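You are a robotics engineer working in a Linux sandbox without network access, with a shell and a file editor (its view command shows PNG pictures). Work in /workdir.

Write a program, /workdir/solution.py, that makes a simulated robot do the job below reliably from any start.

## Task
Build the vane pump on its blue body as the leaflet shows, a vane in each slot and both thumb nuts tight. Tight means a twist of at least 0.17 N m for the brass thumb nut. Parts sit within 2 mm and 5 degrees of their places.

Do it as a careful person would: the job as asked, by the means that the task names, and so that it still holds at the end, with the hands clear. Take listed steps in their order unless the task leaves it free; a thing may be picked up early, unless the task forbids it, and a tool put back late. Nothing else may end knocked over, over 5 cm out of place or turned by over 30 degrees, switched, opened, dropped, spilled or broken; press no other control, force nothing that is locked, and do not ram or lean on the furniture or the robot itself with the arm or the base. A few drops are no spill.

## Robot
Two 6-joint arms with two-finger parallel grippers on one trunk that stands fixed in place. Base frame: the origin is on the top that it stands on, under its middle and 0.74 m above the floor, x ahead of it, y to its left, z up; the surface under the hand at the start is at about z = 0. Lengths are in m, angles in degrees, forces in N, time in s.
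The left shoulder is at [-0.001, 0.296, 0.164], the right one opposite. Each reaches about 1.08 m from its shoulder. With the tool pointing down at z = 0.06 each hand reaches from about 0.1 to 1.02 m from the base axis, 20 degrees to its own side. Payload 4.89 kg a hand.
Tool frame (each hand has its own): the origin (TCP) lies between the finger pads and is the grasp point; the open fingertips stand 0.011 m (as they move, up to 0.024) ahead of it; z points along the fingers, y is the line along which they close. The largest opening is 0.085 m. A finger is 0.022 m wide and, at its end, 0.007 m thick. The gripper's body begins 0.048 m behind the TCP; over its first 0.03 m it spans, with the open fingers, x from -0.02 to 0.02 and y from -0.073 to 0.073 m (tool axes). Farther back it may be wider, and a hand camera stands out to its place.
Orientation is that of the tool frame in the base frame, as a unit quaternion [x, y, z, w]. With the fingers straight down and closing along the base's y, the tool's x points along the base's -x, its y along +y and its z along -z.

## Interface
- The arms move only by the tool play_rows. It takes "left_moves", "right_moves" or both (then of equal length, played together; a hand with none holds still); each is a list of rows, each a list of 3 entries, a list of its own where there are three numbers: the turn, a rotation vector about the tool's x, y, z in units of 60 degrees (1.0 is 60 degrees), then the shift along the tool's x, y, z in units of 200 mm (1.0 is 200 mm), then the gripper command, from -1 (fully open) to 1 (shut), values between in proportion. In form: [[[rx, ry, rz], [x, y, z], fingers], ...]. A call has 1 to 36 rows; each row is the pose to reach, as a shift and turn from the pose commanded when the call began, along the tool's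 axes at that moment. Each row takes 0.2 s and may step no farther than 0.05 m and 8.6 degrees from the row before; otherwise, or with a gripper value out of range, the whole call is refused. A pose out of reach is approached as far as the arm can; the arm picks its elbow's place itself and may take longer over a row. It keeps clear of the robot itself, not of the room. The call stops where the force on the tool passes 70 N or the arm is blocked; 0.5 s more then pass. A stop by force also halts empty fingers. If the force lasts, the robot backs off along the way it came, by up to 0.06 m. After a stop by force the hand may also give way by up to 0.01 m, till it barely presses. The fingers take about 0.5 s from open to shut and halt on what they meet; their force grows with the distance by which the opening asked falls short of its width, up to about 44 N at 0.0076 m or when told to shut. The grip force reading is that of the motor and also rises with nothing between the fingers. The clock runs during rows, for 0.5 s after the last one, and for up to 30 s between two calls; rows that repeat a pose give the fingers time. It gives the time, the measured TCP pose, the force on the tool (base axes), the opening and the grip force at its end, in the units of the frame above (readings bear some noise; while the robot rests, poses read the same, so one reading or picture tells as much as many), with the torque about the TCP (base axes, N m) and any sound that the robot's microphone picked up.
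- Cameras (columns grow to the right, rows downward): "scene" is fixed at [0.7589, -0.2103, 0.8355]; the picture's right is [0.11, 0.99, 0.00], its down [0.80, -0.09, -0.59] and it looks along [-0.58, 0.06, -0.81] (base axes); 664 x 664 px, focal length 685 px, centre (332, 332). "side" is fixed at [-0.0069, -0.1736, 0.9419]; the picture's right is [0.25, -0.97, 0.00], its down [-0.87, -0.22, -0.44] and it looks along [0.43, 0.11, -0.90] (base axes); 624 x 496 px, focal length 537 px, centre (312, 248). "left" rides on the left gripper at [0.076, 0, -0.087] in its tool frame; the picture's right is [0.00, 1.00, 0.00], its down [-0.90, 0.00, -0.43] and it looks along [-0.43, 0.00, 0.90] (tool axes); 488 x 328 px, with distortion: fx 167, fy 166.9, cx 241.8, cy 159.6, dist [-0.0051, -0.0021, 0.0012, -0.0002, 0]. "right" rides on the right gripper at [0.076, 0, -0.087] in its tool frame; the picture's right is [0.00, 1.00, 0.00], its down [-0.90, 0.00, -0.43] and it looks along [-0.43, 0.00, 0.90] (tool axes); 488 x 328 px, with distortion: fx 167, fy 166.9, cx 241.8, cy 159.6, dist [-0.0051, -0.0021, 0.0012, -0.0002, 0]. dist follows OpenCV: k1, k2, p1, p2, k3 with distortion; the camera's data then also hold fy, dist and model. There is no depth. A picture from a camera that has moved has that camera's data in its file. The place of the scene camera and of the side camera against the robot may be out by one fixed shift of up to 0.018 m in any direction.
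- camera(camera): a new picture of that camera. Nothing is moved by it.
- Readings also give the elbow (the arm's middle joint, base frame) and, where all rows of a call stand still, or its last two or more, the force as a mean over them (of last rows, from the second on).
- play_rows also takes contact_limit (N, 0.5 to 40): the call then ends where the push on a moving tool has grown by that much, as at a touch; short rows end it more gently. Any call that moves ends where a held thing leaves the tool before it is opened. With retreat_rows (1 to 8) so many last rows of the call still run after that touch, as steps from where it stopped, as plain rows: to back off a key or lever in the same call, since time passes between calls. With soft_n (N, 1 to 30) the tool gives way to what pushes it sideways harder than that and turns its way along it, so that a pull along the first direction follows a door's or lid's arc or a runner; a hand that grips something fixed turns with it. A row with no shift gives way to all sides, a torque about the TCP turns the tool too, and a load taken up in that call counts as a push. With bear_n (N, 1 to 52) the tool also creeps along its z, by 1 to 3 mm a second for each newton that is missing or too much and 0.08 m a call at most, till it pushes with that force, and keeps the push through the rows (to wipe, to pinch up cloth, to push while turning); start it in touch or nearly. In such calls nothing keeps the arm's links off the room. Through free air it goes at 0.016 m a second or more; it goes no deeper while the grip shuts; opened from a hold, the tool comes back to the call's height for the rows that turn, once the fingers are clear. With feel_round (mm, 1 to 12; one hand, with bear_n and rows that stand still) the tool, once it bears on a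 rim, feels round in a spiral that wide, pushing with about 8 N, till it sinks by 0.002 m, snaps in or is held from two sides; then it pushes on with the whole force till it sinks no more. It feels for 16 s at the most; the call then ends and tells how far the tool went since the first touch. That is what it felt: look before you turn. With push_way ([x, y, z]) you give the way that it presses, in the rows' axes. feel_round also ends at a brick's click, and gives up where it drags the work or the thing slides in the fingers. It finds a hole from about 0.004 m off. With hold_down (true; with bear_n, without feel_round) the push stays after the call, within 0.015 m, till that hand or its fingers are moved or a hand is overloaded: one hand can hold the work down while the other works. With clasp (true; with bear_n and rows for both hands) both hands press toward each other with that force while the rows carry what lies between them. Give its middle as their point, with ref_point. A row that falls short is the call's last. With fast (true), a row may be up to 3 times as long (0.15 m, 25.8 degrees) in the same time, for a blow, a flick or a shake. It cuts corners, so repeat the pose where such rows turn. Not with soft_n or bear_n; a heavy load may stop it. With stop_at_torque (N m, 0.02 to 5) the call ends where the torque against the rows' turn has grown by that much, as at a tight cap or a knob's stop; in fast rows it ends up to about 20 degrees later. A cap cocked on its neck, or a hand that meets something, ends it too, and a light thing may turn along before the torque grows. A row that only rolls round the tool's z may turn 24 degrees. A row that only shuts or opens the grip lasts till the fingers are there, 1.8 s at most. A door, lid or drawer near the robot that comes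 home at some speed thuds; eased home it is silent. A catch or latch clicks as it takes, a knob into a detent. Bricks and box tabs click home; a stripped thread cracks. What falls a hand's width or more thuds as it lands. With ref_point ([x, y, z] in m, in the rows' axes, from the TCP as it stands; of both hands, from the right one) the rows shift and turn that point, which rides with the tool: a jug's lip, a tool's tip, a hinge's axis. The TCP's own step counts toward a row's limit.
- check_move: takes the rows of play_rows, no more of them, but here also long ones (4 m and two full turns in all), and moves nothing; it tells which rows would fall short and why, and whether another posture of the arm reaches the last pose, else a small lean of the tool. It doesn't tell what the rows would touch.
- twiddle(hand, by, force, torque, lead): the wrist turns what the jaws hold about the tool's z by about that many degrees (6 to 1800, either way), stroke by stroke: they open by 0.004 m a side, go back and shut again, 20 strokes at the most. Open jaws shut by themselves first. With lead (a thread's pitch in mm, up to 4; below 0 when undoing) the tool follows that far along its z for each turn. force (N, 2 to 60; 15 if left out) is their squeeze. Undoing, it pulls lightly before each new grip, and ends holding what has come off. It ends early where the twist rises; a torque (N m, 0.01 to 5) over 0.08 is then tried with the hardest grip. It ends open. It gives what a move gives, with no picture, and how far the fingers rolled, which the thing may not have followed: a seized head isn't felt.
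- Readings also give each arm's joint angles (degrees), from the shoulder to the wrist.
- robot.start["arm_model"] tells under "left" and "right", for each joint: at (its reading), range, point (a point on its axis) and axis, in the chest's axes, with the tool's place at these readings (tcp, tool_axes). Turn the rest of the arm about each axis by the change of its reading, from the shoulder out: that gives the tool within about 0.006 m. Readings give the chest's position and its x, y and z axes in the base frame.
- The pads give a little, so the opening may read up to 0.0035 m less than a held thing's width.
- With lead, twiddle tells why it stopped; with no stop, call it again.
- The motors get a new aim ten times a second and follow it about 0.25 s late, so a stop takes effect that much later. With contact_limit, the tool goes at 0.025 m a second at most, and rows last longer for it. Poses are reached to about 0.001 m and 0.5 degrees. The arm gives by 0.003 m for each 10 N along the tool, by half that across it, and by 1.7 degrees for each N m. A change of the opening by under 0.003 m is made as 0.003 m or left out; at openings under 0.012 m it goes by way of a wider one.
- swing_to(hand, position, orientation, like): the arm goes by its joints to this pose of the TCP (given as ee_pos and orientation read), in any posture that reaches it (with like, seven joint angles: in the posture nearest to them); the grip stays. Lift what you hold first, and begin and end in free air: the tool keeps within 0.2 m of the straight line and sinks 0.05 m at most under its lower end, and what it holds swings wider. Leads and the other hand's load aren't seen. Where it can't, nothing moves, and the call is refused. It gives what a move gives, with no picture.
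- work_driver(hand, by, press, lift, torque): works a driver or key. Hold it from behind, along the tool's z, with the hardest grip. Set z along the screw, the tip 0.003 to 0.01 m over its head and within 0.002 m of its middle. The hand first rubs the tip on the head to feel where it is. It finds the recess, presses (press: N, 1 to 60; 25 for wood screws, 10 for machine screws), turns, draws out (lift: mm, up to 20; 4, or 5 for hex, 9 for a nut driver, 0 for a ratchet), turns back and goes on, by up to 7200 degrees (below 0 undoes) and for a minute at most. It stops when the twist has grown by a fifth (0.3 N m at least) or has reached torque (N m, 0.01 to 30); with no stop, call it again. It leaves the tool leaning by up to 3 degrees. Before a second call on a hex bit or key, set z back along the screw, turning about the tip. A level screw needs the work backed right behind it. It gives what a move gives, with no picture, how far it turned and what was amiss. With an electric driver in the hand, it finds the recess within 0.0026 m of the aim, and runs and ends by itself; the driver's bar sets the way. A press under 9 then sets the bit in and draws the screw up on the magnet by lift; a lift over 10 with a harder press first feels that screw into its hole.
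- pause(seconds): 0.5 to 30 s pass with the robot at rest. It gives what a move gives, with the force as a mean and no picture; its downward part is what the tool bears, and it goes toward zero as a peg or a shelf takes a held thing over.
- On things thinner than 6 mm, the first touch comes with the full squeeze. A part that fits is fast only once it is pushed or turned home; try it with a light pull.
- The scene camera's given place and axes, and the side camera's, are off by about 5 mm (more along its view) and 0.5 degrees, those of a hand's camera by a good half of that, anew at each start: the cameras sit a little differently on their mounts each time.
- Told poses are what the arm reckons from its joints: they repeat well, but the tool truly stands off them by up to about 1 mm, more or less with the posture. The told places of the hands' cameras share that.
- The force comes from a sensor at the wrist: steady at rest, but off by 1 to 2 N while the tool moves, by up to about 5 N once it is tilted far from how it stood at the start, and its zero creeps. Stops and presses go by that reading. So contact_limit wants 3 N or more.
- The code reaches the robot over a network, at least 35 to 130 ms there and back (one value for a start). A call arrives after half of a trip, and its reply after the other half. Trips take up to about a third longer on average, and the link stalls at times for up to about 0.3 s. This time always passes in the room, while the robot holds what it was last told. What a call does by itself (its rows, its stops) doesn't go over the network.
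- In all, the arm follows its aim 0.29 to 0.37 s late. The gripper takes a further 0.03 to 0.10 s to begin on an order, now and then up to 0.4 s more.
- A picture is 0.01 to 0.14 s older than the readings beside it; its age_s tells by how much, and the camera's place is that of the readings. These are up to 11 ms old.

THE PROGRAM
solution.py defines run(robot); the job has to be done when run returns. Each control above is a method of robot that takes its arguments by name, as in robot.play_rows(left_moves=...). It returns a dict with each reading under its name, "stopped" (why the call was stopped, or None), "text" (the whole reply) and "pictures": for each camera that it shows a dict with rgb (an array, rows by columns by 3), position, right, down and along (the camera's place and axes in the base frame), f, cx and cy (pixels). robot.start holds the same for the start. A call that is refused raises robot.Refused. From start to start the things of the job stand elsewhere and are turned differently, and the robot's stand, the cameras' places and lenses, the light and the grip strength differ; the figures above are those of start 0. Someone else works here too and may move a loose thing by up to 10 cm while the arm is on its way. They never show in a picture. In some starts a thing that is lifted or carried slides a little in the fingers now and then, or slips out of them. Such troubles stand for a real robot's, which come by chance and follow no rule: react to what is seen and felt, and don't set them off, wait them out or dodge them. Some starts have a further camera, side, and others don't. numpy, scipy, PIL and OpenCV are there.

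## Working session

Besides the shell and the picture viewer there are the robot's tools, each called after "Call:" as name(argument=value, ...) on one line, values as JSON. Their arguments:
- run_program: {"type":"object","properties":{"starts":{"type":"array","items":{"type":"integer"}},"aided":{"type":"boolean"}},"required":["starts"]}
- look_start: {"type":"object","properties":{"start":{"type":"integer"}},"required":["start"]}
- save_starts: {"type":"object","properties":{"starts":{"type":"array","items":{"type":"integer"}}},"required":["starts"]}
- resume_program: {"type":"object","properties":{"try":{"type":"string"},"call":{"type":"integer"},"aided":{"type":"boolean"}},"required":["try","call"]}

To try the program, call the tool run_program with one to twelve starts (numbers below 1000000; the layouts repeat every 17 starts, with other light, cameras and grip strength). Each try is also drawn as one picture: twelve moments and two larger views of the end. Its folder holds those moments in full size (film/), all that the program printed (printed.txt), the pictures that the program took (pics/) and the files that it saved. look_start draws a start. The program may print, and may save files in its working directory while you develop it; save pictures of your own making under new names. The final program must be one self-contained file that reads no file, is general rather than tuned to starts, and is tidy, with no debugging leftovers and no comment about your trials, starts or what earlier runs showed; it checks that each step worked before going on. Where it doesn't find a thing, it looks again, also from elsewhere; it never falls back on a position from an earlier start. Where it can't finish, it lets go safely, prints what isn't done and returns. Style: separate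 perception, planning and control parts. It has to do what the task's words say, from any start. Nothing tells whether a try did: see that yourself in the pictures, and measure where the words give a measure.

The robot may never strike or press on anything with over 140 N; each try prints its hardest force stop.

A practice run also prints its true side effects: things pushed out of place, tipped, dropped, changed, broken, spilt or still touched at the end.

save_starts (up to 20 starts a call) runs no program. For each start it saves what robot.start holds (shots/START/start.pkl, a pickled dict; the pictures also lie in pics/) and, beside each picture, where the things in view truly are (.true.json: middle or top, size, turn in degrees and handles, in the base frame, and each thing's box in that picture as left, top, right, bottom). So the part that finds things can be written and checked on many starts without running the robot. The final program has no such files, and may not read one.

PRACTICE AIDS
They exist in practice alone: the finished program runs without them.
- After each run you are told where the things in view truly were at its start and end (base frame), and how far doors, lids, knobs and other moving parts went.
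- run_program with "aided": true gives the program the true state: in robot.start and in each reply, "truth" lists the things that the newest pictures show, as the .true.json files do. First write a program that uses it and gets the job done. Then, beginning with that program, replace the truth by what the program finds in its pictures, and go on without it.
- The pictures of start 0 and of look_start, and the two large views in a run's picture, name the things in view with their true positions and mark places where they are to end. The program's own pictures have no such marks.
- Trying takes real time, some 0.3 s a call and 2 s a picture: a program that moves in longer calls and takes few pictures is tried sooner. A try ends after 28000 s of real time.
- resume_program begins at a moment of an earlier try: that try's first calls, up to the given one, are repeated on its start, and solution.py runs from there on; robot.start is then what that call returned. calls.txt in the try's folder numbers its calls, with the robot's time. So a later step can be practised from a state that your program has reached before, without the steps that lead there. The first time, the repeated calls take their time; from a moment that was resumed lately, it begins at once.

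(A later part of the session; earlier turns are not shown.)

View /tmp/a.png

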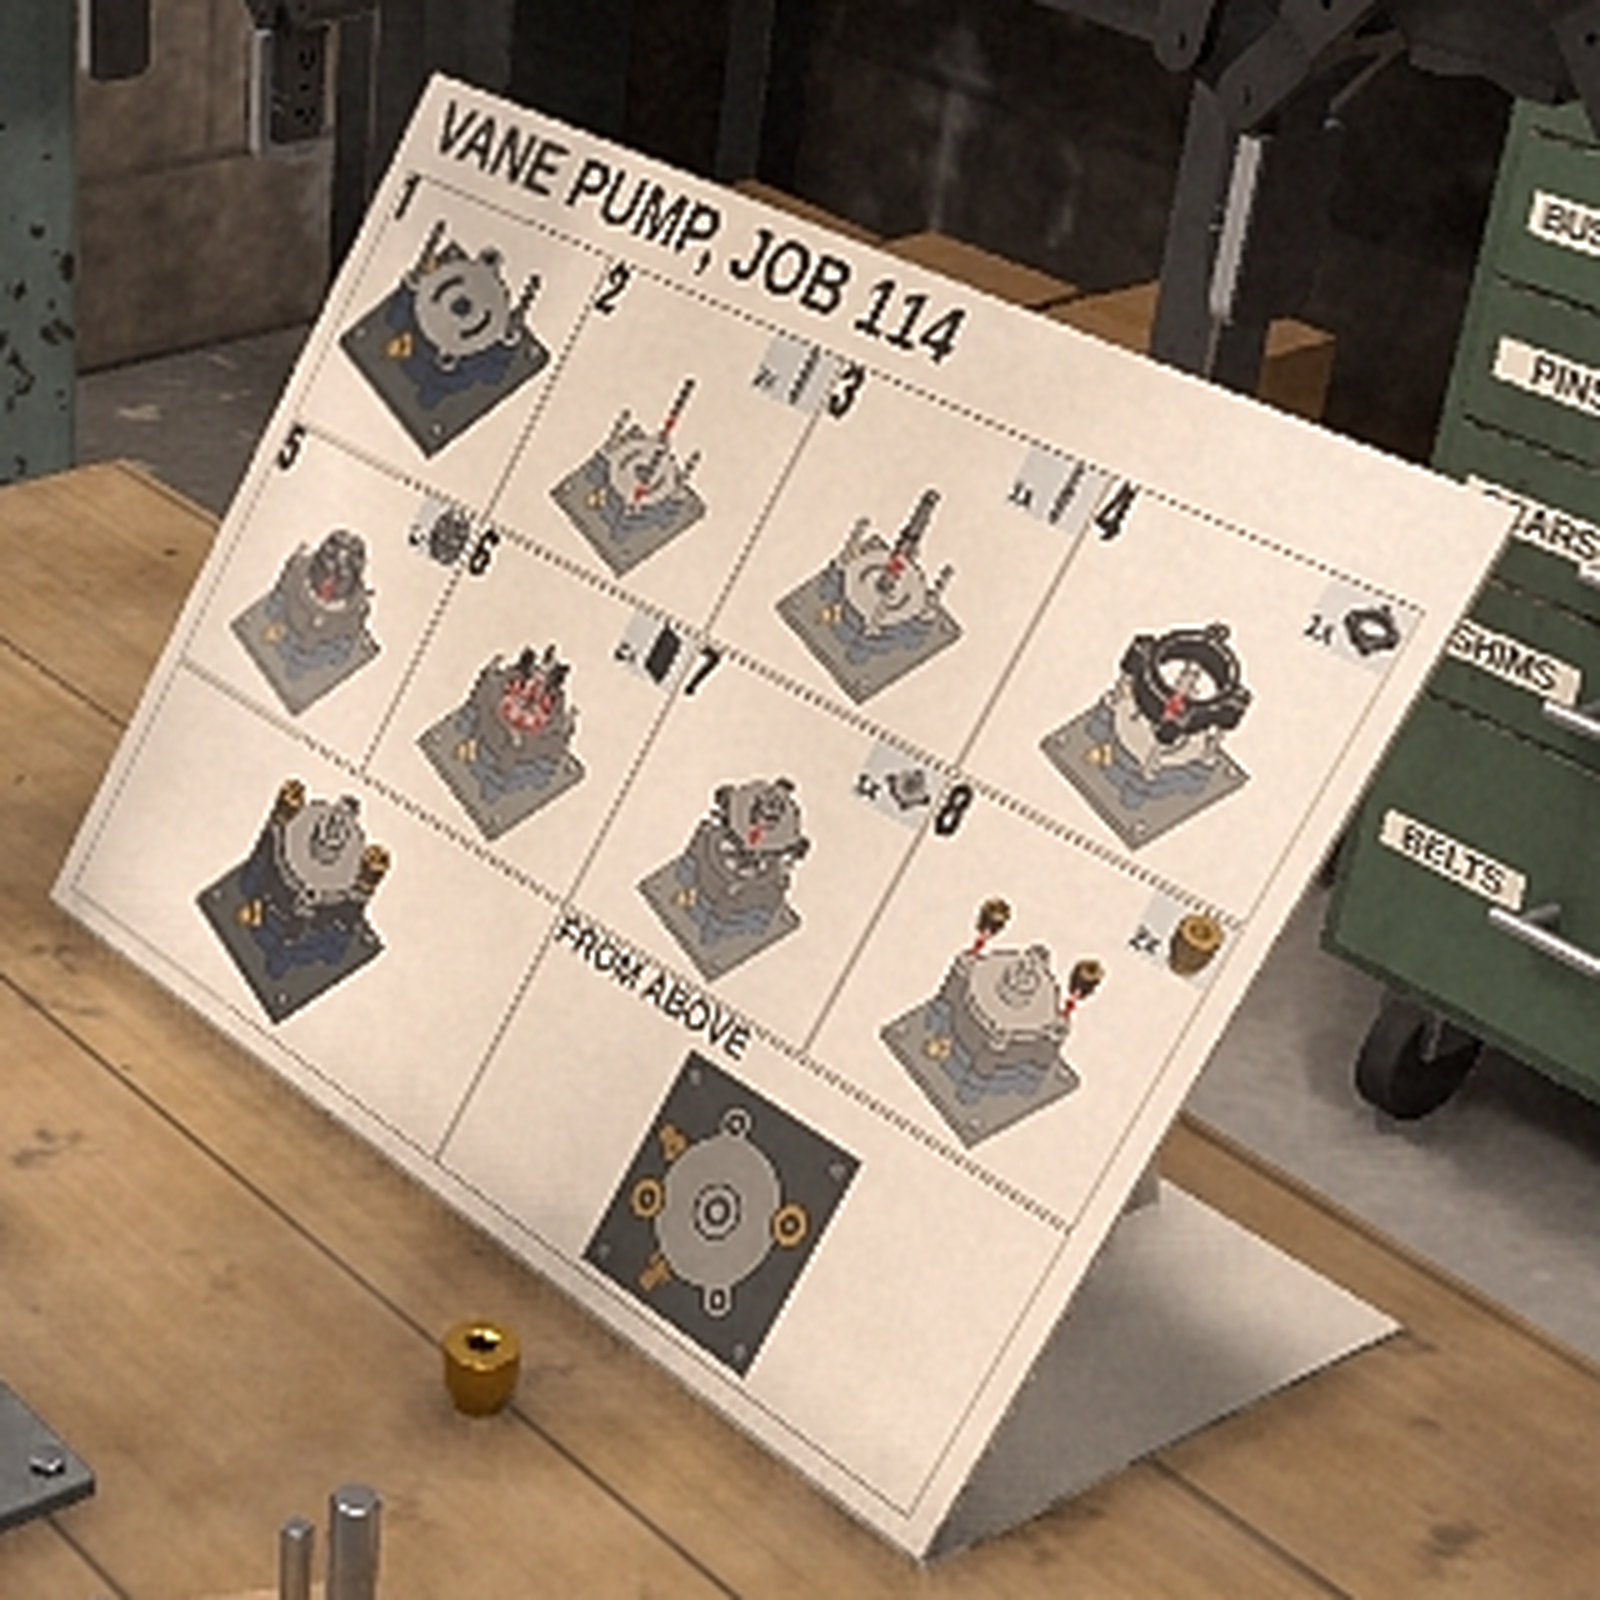

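View /tmp/b.png

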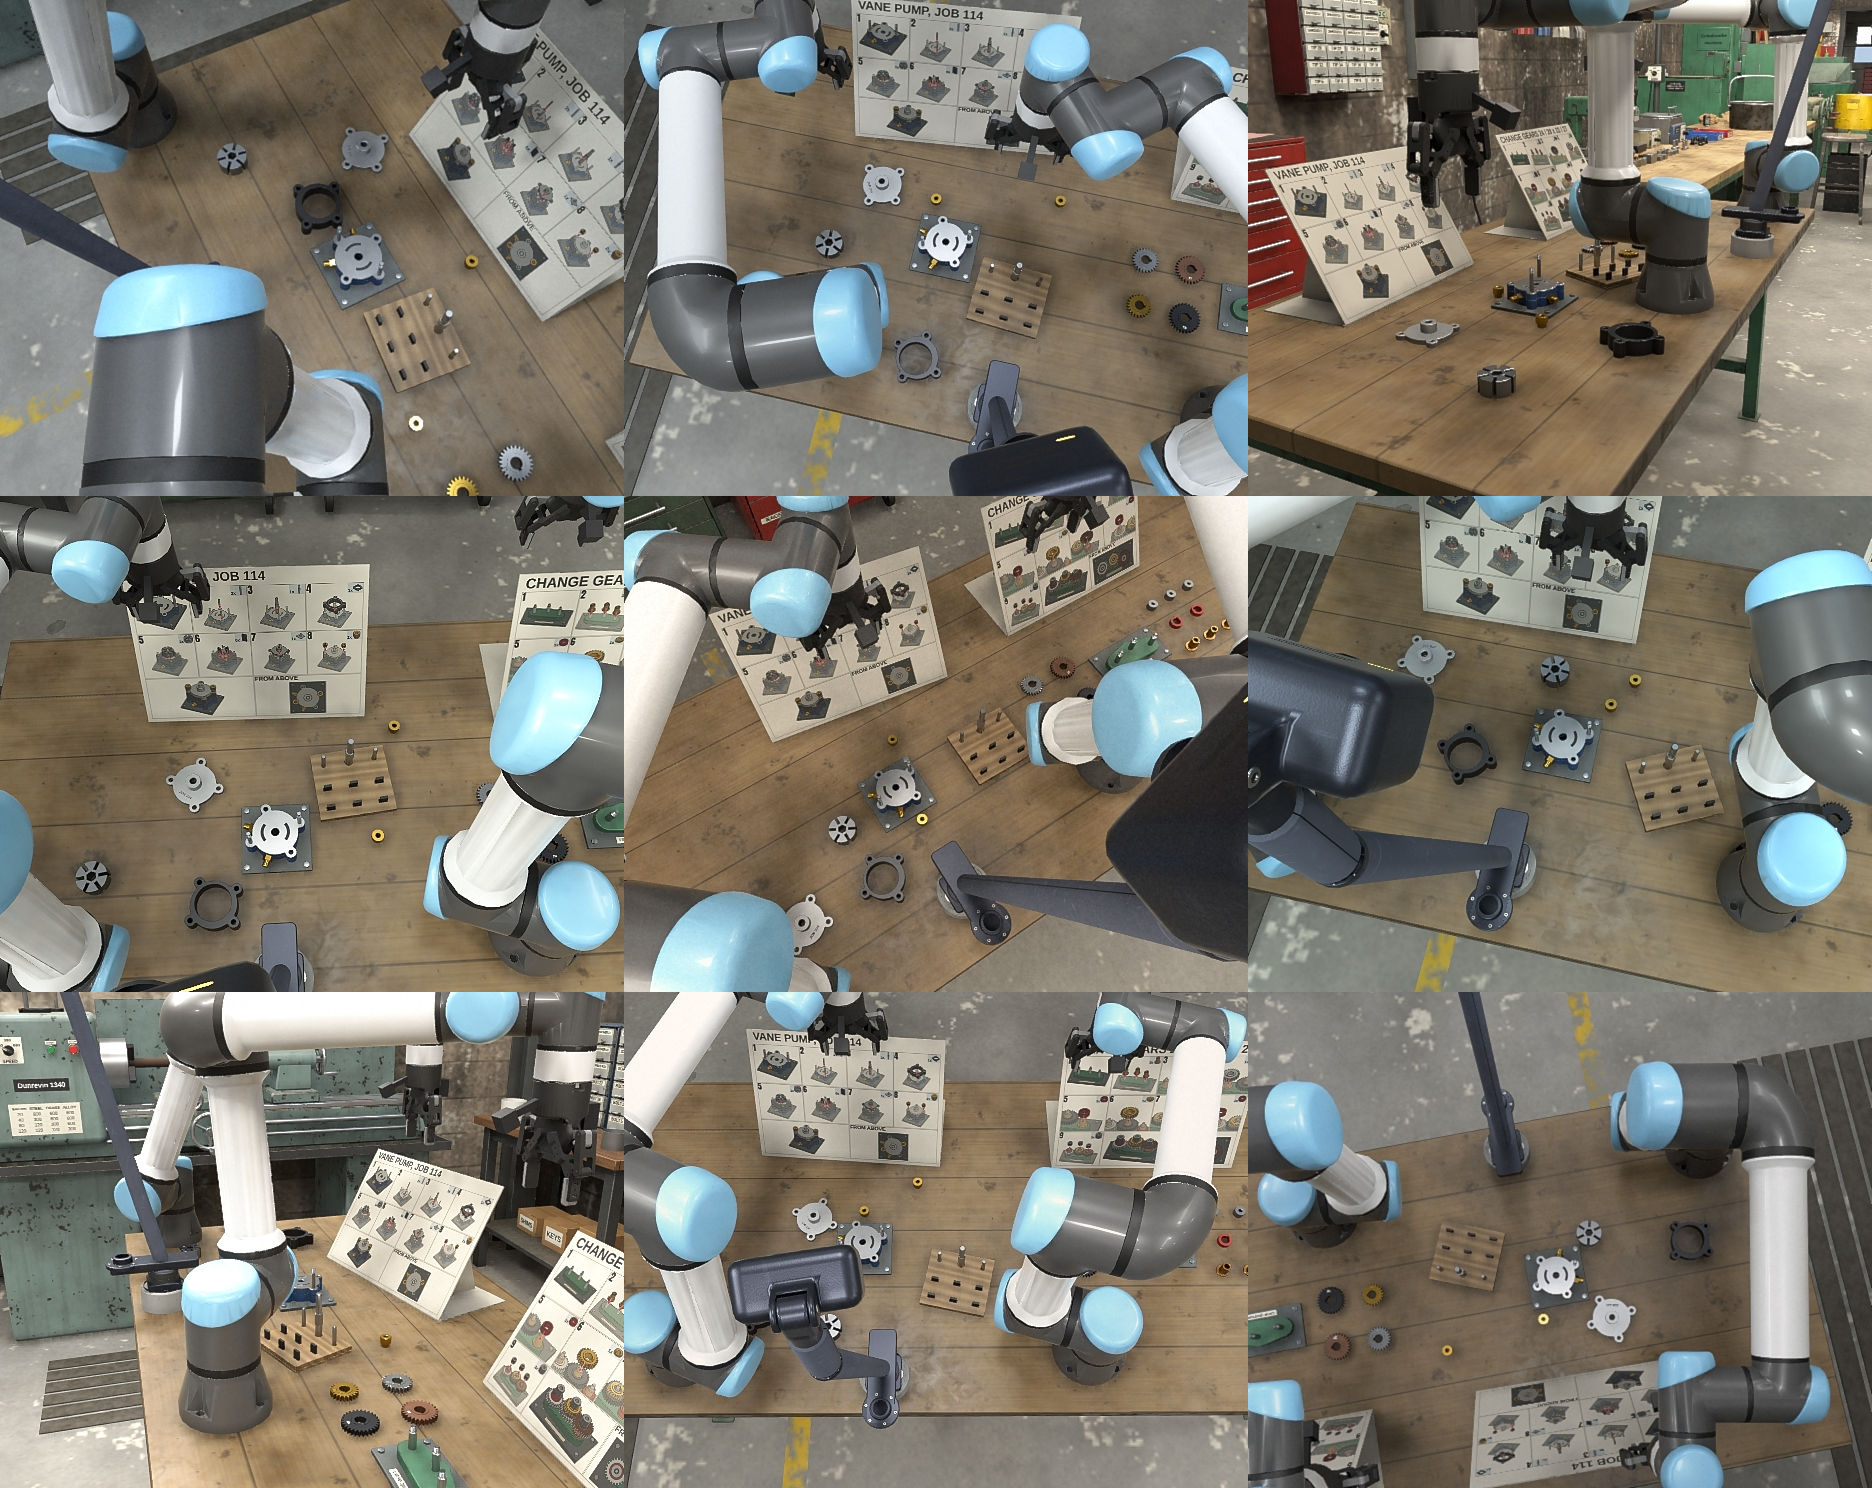

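```bash
mkdir -p /workdir/dev && cd /workdir && cat > dev/base.py <<'E'
import numpy as np, pickle, time
from scipy.spatial.transform import Rotation as Rot

def down(yaw):
    return Rot.from_euler('z', yaw, degrees=True) * Rot.from_quat([0, 1, 0, 0])

class Arm:
    def __init__(s, robot, side, st):
        s.robot, s.side, s.st = robot, side, st
        s.grip = -1.0
    @property
    def pos(s): return np.array(s.st['r'][s.side + '_ee_pos'])
    @property
    def rot(s): return Rot.from_quat(s.st['r'][s.side + '_orientation'])
    def play(s, rows, **kw):
        r = s.robot.play_rows(**{s.side + '_moves': rows}, **kw)
        s.st['r'] = r
        return r
    def goto(s, p, R=None, grip=None, step=0.04, astep=8.0, hold=1, **kw):
        if grip is not None: s.grip = grip
        while True:
            R0, p0 = s.rot, s.pos
            Rt = R if R is not None else R0
            d = R0.inv().apply(np.array(p) - p0)
            rv = np.degrees((R0.inv() * Rt).as_rotvec())
            n = int(max(1, np.ceil(np.linalg.norm(d) / step), np.ceil(np.linalg.norm(rv) / astep)))
            m = min(n, 36 - hold)
            rows = [[list(rv * (i + 1) / n / 60), list(d * (i + 1) / n / 0.2), s.grip] for i in range(m)]
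            rows += [rows[-1]] * hold
            r = s.play(rows, **kw)
            if m == n or r['stopped']: return r
    def look(s):
        r = s.robot.camera(camera=s.side)
        return r
E
cat > dev/e1.py <<'E'
def cam_pose(point, normal_dir, dist):
    # tool pose such that the camera looks along normal_dir at point from dist, picture right = +y
    a = np.array(normal_dir, float); a /= np.linalg.norm(a)
    r = np.array([0, 1., 0]); r -= a * (a @ r); r /= np.linalg.norm(r)
    d = np.cross(a, r)
    Cw = np.c_[r, d, a]
    Ct = np.c_[[0, 1, 0], [-0.9018, 0, -0.4321], [-0.4321, 0, 0.9018]]
    R = Cw @ Ct.T
    c = np.array(point) - a * dist
    return c - R @ np.array([0.076, 0, -0.087]), Rot.from_matrix(R)

def run(robot):
    st = {'r': robot.start}
    L = Arm(robot, 'left', st); Rr = Arm(robot, 'right', st)
    print(robot.start.get('truth'))
    t = time.time()
    r = L.goto([0.36, 0.03, 0.25], down(0))
    print(r['text']); print(r.keys(), list(r['pictures']), time.time() - t)
    print(r.get('truth'))
    r = L.look(); print(r['text']); print(r.keys(), list(r['pictures']), time.time() - t)
    for p, yaw in [([0.36, -0.03, 0.13], 0), ([0.31, -0.03, 0.11], 0), ([0.48, 0.07, 0.06], 0), ([0.42, 0.07, 0.05], 0), ([0.37, 0.19, 0.05], 0), ([0.31, 0.19, 0.05], 0), ([0.22, 0.06, 0.07], 0)]:
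        q = L.pos; 
        L.goto([q[0], q[1], 0.14]); L.goto([p[0], p[1], 0.14], down(yaw)); r = L.goto(p, down(yaw)); print(p, L.pos, r['stopped']); L.look()
    q = L.pos
    L.goto([q[0], q[1], 0.25]); L.goto([0.4, 0.0, 0.3])
    # leaflet
    for y in (0.05, -0.08, -0.21):
        for z in (0.19, 0.09):
            x = 0.535 + z * 0.5
            p, R = cam_pose([x, y, z], [0.6, 0, -0.8], 0.19)
            r = L.goto(p, R); print(p, L.pos, r['stopped']); L.look()
E
cat dev/base.py dev/e1.py > solution.py
```

```text
(no output)
```

Call:
run_program(starts=[0], aided=true)

```text
start 0: the program ran to its end; ended at 50 s after 44 calls; force stops 0; side effects: none; picture: runs/002_start0/film.png
truly, at the start (base frame, m): pump dowel middle [0.374, -0.204, 0.029], turned 159.0 degrees; pump dowel middle [0.34, -0.293, 0.029], turned 159.0 degrees; hex drive shaft middle [0.357, -0.248, 0.053], turned -111.0 degrees; slotted rotor middle [0.313, 0.189, 0.013], turned 164.0 degrees; carbon vane middle [0.294, -0.173, 0.018], turned -111.0 degrees; carbon vane middle [0.277, -0.218, 0.018], turned -111.0 degrees; carbon vane middle [0.26, -0.263, 0.018], turned -111.0 degrees; carbon vane middle [0.329, -0.187, 0.018], turned -111.0 degrees; carbon vane middle [0.312, -0.231, 0.018], turned -111.0 degrees; carbon vane middle [0.295, -0.276, 0.018], turned -111.0 degrees; black cam ring middle [0.153, 0.052, 0.013], turned 166.0 degrees; pump cover middle [0.419, 0.072, 0.013], turned 28.0 degrees; brass thumb nut middle [0.299, 0.094, 0.011], turned -134.0 degrees; brass thumb nut middle [0.256, -0.362, 0.011], turned -28.0 degrees; vane pump leaflet middle [0.628, -0.084, 0.133], turned -89.0 degrees; bright steel gear middle [0.35, -0.44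, 0.006], turned -91.0 degrees
truly, at the end (base frame, m): pump dowel middle [0.374, -0.204, 0.029], turned 159.0 degrees; pump dowel middle [0.34, -0.293, 0.029], turned 159.0 degrees; hex drive shaft middle [0.357, -0.248, 0.053], turned -111.0 degrees; slotted rotor middle [0.313, 0.189, 0.013], turned 164.0 degrees; carbon vane middle [0.294, -0.173, 0.018], turned -111.0 degrees; carbon vane middle [0.277, -0.218, 0.018], turned -111.0 degrees; carbon vane middle [0.26, -0.263, 0.018], turned -111.0 degrees; carbon vane middle [0.329, -0.187, 0.018], turned -111.0 degrees; carbon vane middle [0.312, -0.231, 0.018], turned -111.0 degrees; carbon vane middle [0.295, -0.276, 0.018], turned -111.0 degrees; black cam ring middle [0.153, 0.052, 0.013], turned 166.0 degrees; pump cover middle [0.419, 0.072, 0.013], turned 28.0 degrees; brass thumb nut middle [0.299, 0.094, 0.011], turned -134.0 degrees; brass thumb nut middle [0.256, -0.362, 0.011], turned -28.0 degrees; vane pump leaflet middle [0.628, -0.084, 0.133], turned -89.0 degrees; vane holder middle [0.32, -0.234, 0.007], turned -111.0 degrees
: [0.015, 0.005, 0.026], 'yaw': -111.0, 'tilt': 0, 'foot_top_z': [0.005, 0.031]}, {'name': 'carbon vane', 'centre': [0.277, -0.218, 0.018], 'size': [0.015, 0.005, 0.026], 'yaw': -111.0, 'tilt': 0, 'foot_top_z': [0.005, 0.031]}, {'name': 'carbon vane', 'centre': [0.26, -0.263, 0.018], 'size': [0.015, 0.005, 0.026], 'yaw': -111.0, 'tilt': 0, 'foot_top_z': [0.005, 0.031]}, {'name': 'carbon vane', 'centre': [0.329, -0.187, 0.018], 'size': [0.015, 0.005, 0.026], 'yaw': -111.0, 'tilt': 0, 'foot_top_z': [0.005, 0.031]}, {'name': 'carbon vane', 'centre': [0.312, -0.231, 0.018], 'size': [0.015, 0.005, 0.026], 'yaw': -111.0, 'tilt': 0, 'foot_top_z': [0.005, 0.031]}, {'name': 'carbon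 vane', 'centre': [0.295, -0.276, 0.018], 'size': [0.015, 0.005, 0.026], 'yaw': -111.0, 'tilt': 0, 'foot_top_z': [0.005, 0.031]}, {'name': 'black cam ring', 'centre': [0.153, 0.052, 0.013], 'size': [0.105, 0.099, 0.026], 'yaw': 166.0, 'tilt': 0, 'foot_top_z': [0.0, 0.026]}, {'name': 'pump cover', 'centre': [0.419, 0.072, 0.013], 'size': [0.105, 0.099, 0.025], 'yaw': 28.0, 'tilt': 0, 'foot_top_z': [0.0, 0.025]}, {'name': 'brass thumb nut', 'centre': [0.299, 0.094, 0.011], 'size': [0.022, 0.021, 0.021], 'yaw': -134.0, 'tilt': 0, 'foot_top_z': [0.0, 0.021]}, {'name': 'brass thumb nut', 'centre': [0.256, -0.362, 0.011], 'size': [0.022, 0.021, 0.021], 'yaw': -28.0, 'tilt': 0, 'foot_top_z': [0.0, 0.021]}, {'name': 'vane pump leaflet', 'centre': [0.628, -0.084, 0.133], 'size': [0.42, 0.193, 0.265], 'yaw': -89.0, 'tilt': 0, 'foot_top_z': [0.0, 0.265]}, {'name': 'bright steel gear', 'centre': [0.35, -0.44, 0.006], 'size': [0.052, 0.052, 0.012], 'yaw': -91.0, 'tilt': 0, 'foot_top_z': [0.0, 0.012]}]
taken
dict_keys(['stopped', 'text', 'taken', 'truth', 'pictures']) ['left'] 1.962554931640625
[0.36, -0.03, 0.13] [ 0.36   -0.03    0.1299] None
[0.31, -0.03, 0.11] [ 0.3102 -0.0294  0.1103] None
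[0.48, 0.07, 0.06] [0.4798 0.0698 0.0595] None
[0.42, 0.07, 0.05] [0.4196 0.0698 0.0504] None
[0.37, 0.19, 0.05] [0.37   0.1902 0.0504] None
[0.31, 0.19, 0.05] [0.31   0.1896 0.0502] None
[0.22, 0.06, 0.07] [0.2205 0.06   0.0696] None
[0.607533  0.05      0.2715295] [0.6068 0.0505 0.2719] None
[0.557533  0.05      0.1715295] [0.5585 0.05   0.1719] None
[ 0.607533  -0.08       0.2715295] [ 0.6069 -0.0806  0.2709] None
[ 0.557533  -0.08       0.1715295] [ 0.5577 -0.08    0.1718] None
[ 0.607533  -0.21       0.2715295] [ 0.6076 -0.2102  0.2715] None
[ 0.557533  -0.21       0.1715295] [ 0.5581 -0.2092  0.1722] None
```

```bash
cd /workdir; ls runs runs/002_start0 runs/002_start0/*/; cat runs/002_start0/calls.txt | head -20; cut -c1-400 runs/002_start0/printed.txt | head -40
```

```text
runs:
002_start0

runs/002_start0:
calls.txt
film
film.png
pics
printed.txt
solution.py

runs/002_start0/film/:
00_0s.png
01_5s.png
02_10s.png
03_10s.png
04_17s.png
05_23s.png
06_29s.png
07_36s.png
08_42s.png
09_42s.png
10_48s.png
11_50s.png

runs/002_start0/pics/:
000_left.json
000_left.png
000_right.json
000_right.png
000_scene.json
000_scene.png
000_side.json
000_side.png
002_left.json
002_left.png
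007_left.json
007_left.png
011_left.json
011_left.png
016_left.json
016_left.png
021_left.json
021_left.png
026_left.json
026_left.png
031_left.json
031_left.png
035_left.json
035_left.png
040_left.json
040_left.png
043_left.json
043_left.png
045_left.json
045_left.png
047_left.json
047_left.png
050_left.json
050_left.png
052_left.json
052_left.png
1 2.2 s play_rows
2 2.3 s camera
3 3.9 s play_rows
4 5.3 s play_rows
5 6.5 s play_rows
6 6.6 s camera
7 7.8 s play_rows
8 9.1 s play_rows
9 10.3 s play_rows
10 10.4 s camera
11 11.6 s play_rows
12 13.5 s play_rows
13 15.1 s play_rows
14 15.2 s camera
15 16.8 s play_rows
16 18.2 s play_rows
17 19.7 s play_rows
18 19.8 s camera
19 21.4 s play_rows
20 23.2 s play_rows
[{'name': 'pump dowel', 'centre': [0.374, -0.204, 0.029], 'size': [0.008, 0.008, 0.048], 'yaw': 159.0, 'tilt': 0, 'foot_top_z': [0.005, 0.053]}, {'name': 'pump dowel', 'centre': [0.34, -0.293, 0.029], 'size': [0.008, 0.008, 0.048], 'yaw': 159.0, 'tilt': 0, 'foot_top_z': [0.005, 0.053]}, {'name': 'hex drive shaft', 'centre': [0.357, -0.248, 0.053], 'size': [0.015, 0.017, 0.096], 'yaw': -111.0, 'til
time_s: 2.2
left_ee_pos: [0.3593, 0.0306, 0.2506]
left_orientation: [0.0, 1.0, 0.001, 0.002]
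left_wrist_force: [0.2, -0.6, 0.3]
left_moment: [0.1, 0.04, -0.02]
left_opening: 0.0851
left_finger_force: 0.0
left_joint angles: [36.7, -1.0, 0.0, 105.3, 104.4, 90.2, 36.8]
left_elbow: [0.0499, 0.4191, 0.5889]
right_ee_pos: [0.43, -0.4141, 0.3257]
right_orientation: [0.0, 1.0, 0.0, 0.001]
right_wrist_force: [0.0, 0.1, 0.0]
right_moment: [-0.02, -0.01, 0.0]
right_opening: 0.0851
right_finger_force: 0.1
right_joint angles: [-20.3, -20.3, 0.0, 109.5, 89.3, 90.0, -20.3]
right_elbow: [-0.0759, -0.3619, 0.563]
left joints allow a turn about the tool's z of: [210.0, -130.0]
chest position: [0.0001, 0.0, 0.1639]
chest axes: [[1.0, 0.0, 0.0], [0.0, 1.0, 0.0], [0.0, 0.0, 1.0]]
dict_keys(['stopped', 'text', 'time_s', 'left_ee_pos', 'left_orientation', 'left_wrist_force', 'left_moment', 'left_opening', 'left_finger_force', 'left_joint angles', 'left_elbow', 'right_ee_pos', 'right_orientation', 'right_wrist_force', 'right_moment', 'right_opening', 'right_finger_force', 'right_joint angles', 'right_elbow', "left joints allow a turn about the tool's z of", 'chest position', 
[{'name': 'pump dowel', 'centre': [0.374, -0.204, 0.029], 'size': [0.008, 0.008, 0.048], 'yaw': 159.0, 'tilt': 0, 'foot_top_z': [0.005, 0.053]}, {'name': 'pump dowel', 'centre': [0.34, -0.293, 0.029], 'size': [0.008, 0.008, 0.048], 'yaw': 159.0, 'tilt': 0, 'foot_top_z': [0.005, 0.053]}, {'name': 'hex drive shaft', 'centre': [0.357, -0.248, 0.053], 'size': [0.015, 0.017, 0.096], 'yaw': -111.0, 'til
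taken
dict_keys(['stopped', 'text', 'taken', 'truth', 'pictures']) ['left'] 1.962554931640625
[0.36, -0.03, 0.13] [ 0.36   -0.03    0.1299] None
[0.31, -0.03, 0.11] [ 0.3102 -0.0294  0.1103] None
[0.48, 0.07, 0.06] [0.4798 0.0698 0.0595] None
[0.42, 0.07, 0.05] [0.4196 0.0698 0.0504] None
[0.37, 0.19, 0.05] [0.37   0.1902 0.0504] None
[0.31, 0.19, 0.05] [0.31   0.1896 0.0502] None
[0.22, 0.06, 0.07] [0.2205 0.06   0.0696] None
[0.607533  0.05      0.2715295] [0.6068 0.0505 0.2719] None
[0.557533  0.05      0.1715295] [0.5585 0.05   0.1719] None
[ 0.607533  -0.08       0.2715295] [ 0.6069 -0.0806  0.2709] None
[ 0.557533  -0.08       0.1715295] [ 0.5577 -0.08    0.1718] None
[ 0.607533  -0.21       0.2715295] [ 0.6076 -0.2102  0.2715] None
[ 0.557533  -0.21       0.1715295] [ 0.5581 -0.2092  0.1722] None
```

View /workdir/runs/002_start0/film.png

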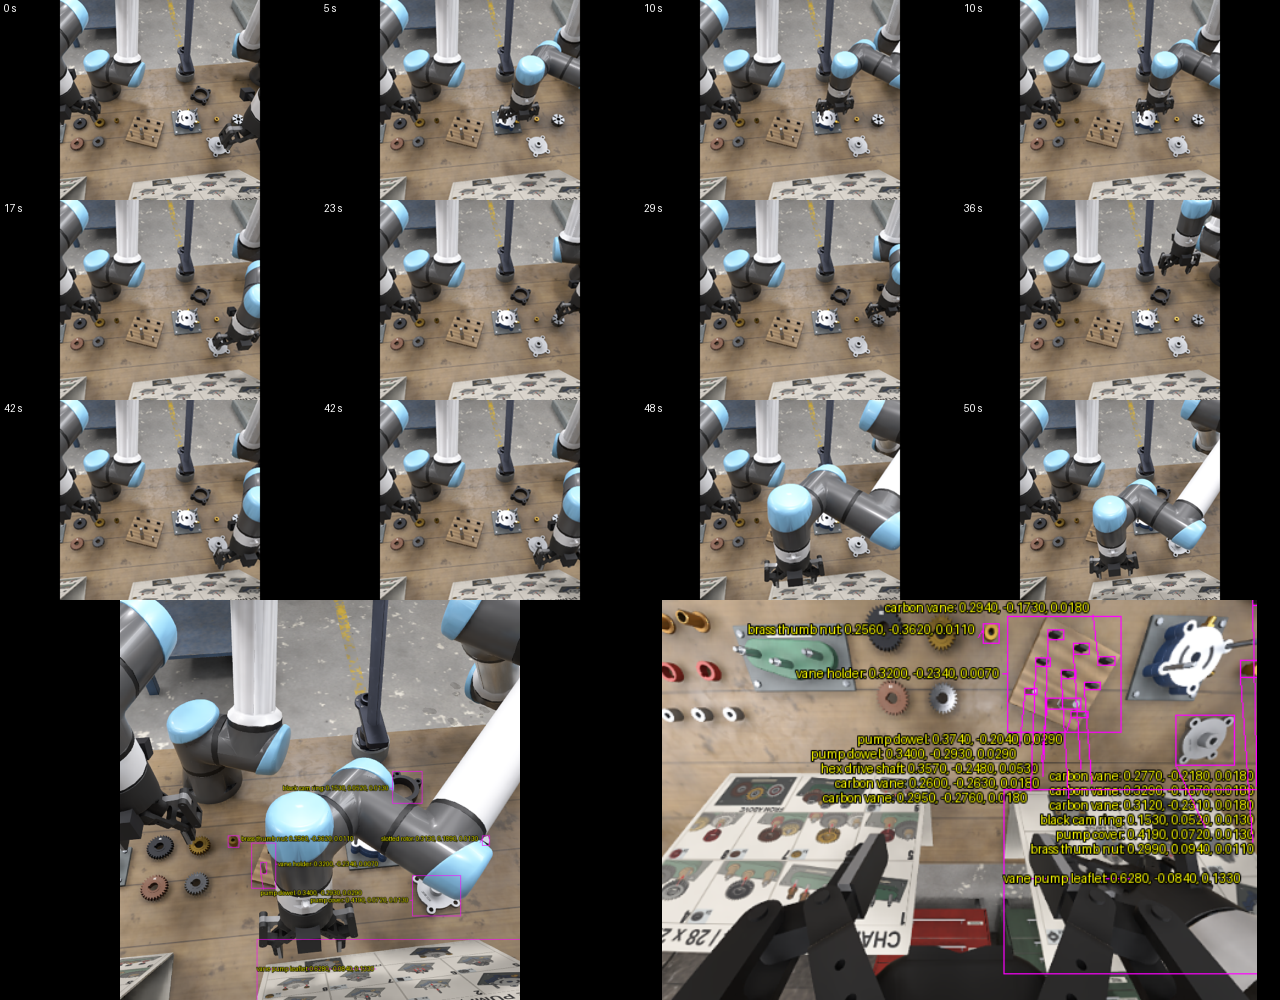

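```bash
cd /workdir; cat > dev/mont.py <<'E'
import sys
from PIL import Image, ImageDraw
def mont(files, out, cols=2, scale=2, crop=None, rot=0):
    ims=[]
    for f in files:
        im=Image.open(f).convert('RGB')
        if crop: im=im.crop(crop)
        if rot: im=im.rotate(rot)
        im=im.resize((int(im.width*scale),int(im.height*scale)),Image.BICUBIC)
        ImageDraw.Draw(im).text((3,3),f.split('/')[-1],fill=(255,0,0))
        ims.append(im)
    w=max(i.width for i in ims);h=max(i.height for i in ims)
    W=Image.new('RGB',(w*cols,h*((len(ims)+cols-1)//cols)))
    for j,im in enumerate(ims): W.paste(im,((j%cols)*w,(j//cols)*h))
    W.save(out)
if __name__=='__main__':
    import argparse
    a=argparse.ArgumentParser(); a.add_argument('files',nargs='+'); a.add_argument('-o',default='/tmp/a.png'); a.add_argument('-c',type=int,default=2); a.add_argument('-s',type=float,default=2); a.add_argument('--crop'); a.add_argument('-r',type=int,default=0)
    a=a.parse_args()
    mont(a.files,a.o,a.c,a.s,tuple(map(int,a.crop.split(','))) if a.crop else None,a.r)
E
P=runs/002_start0/pics; python3 dev/mont.py $P/0{07,11,16,21,26,31}_left.png -o /tmp/a.png -c 2 -s 2;  python3 dev/mont.py $P/0{40,43,45,47,50,52}_left.png -o /tmp/b.png -c 2 -s 2 -r 180
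```

```text
(no output)
```

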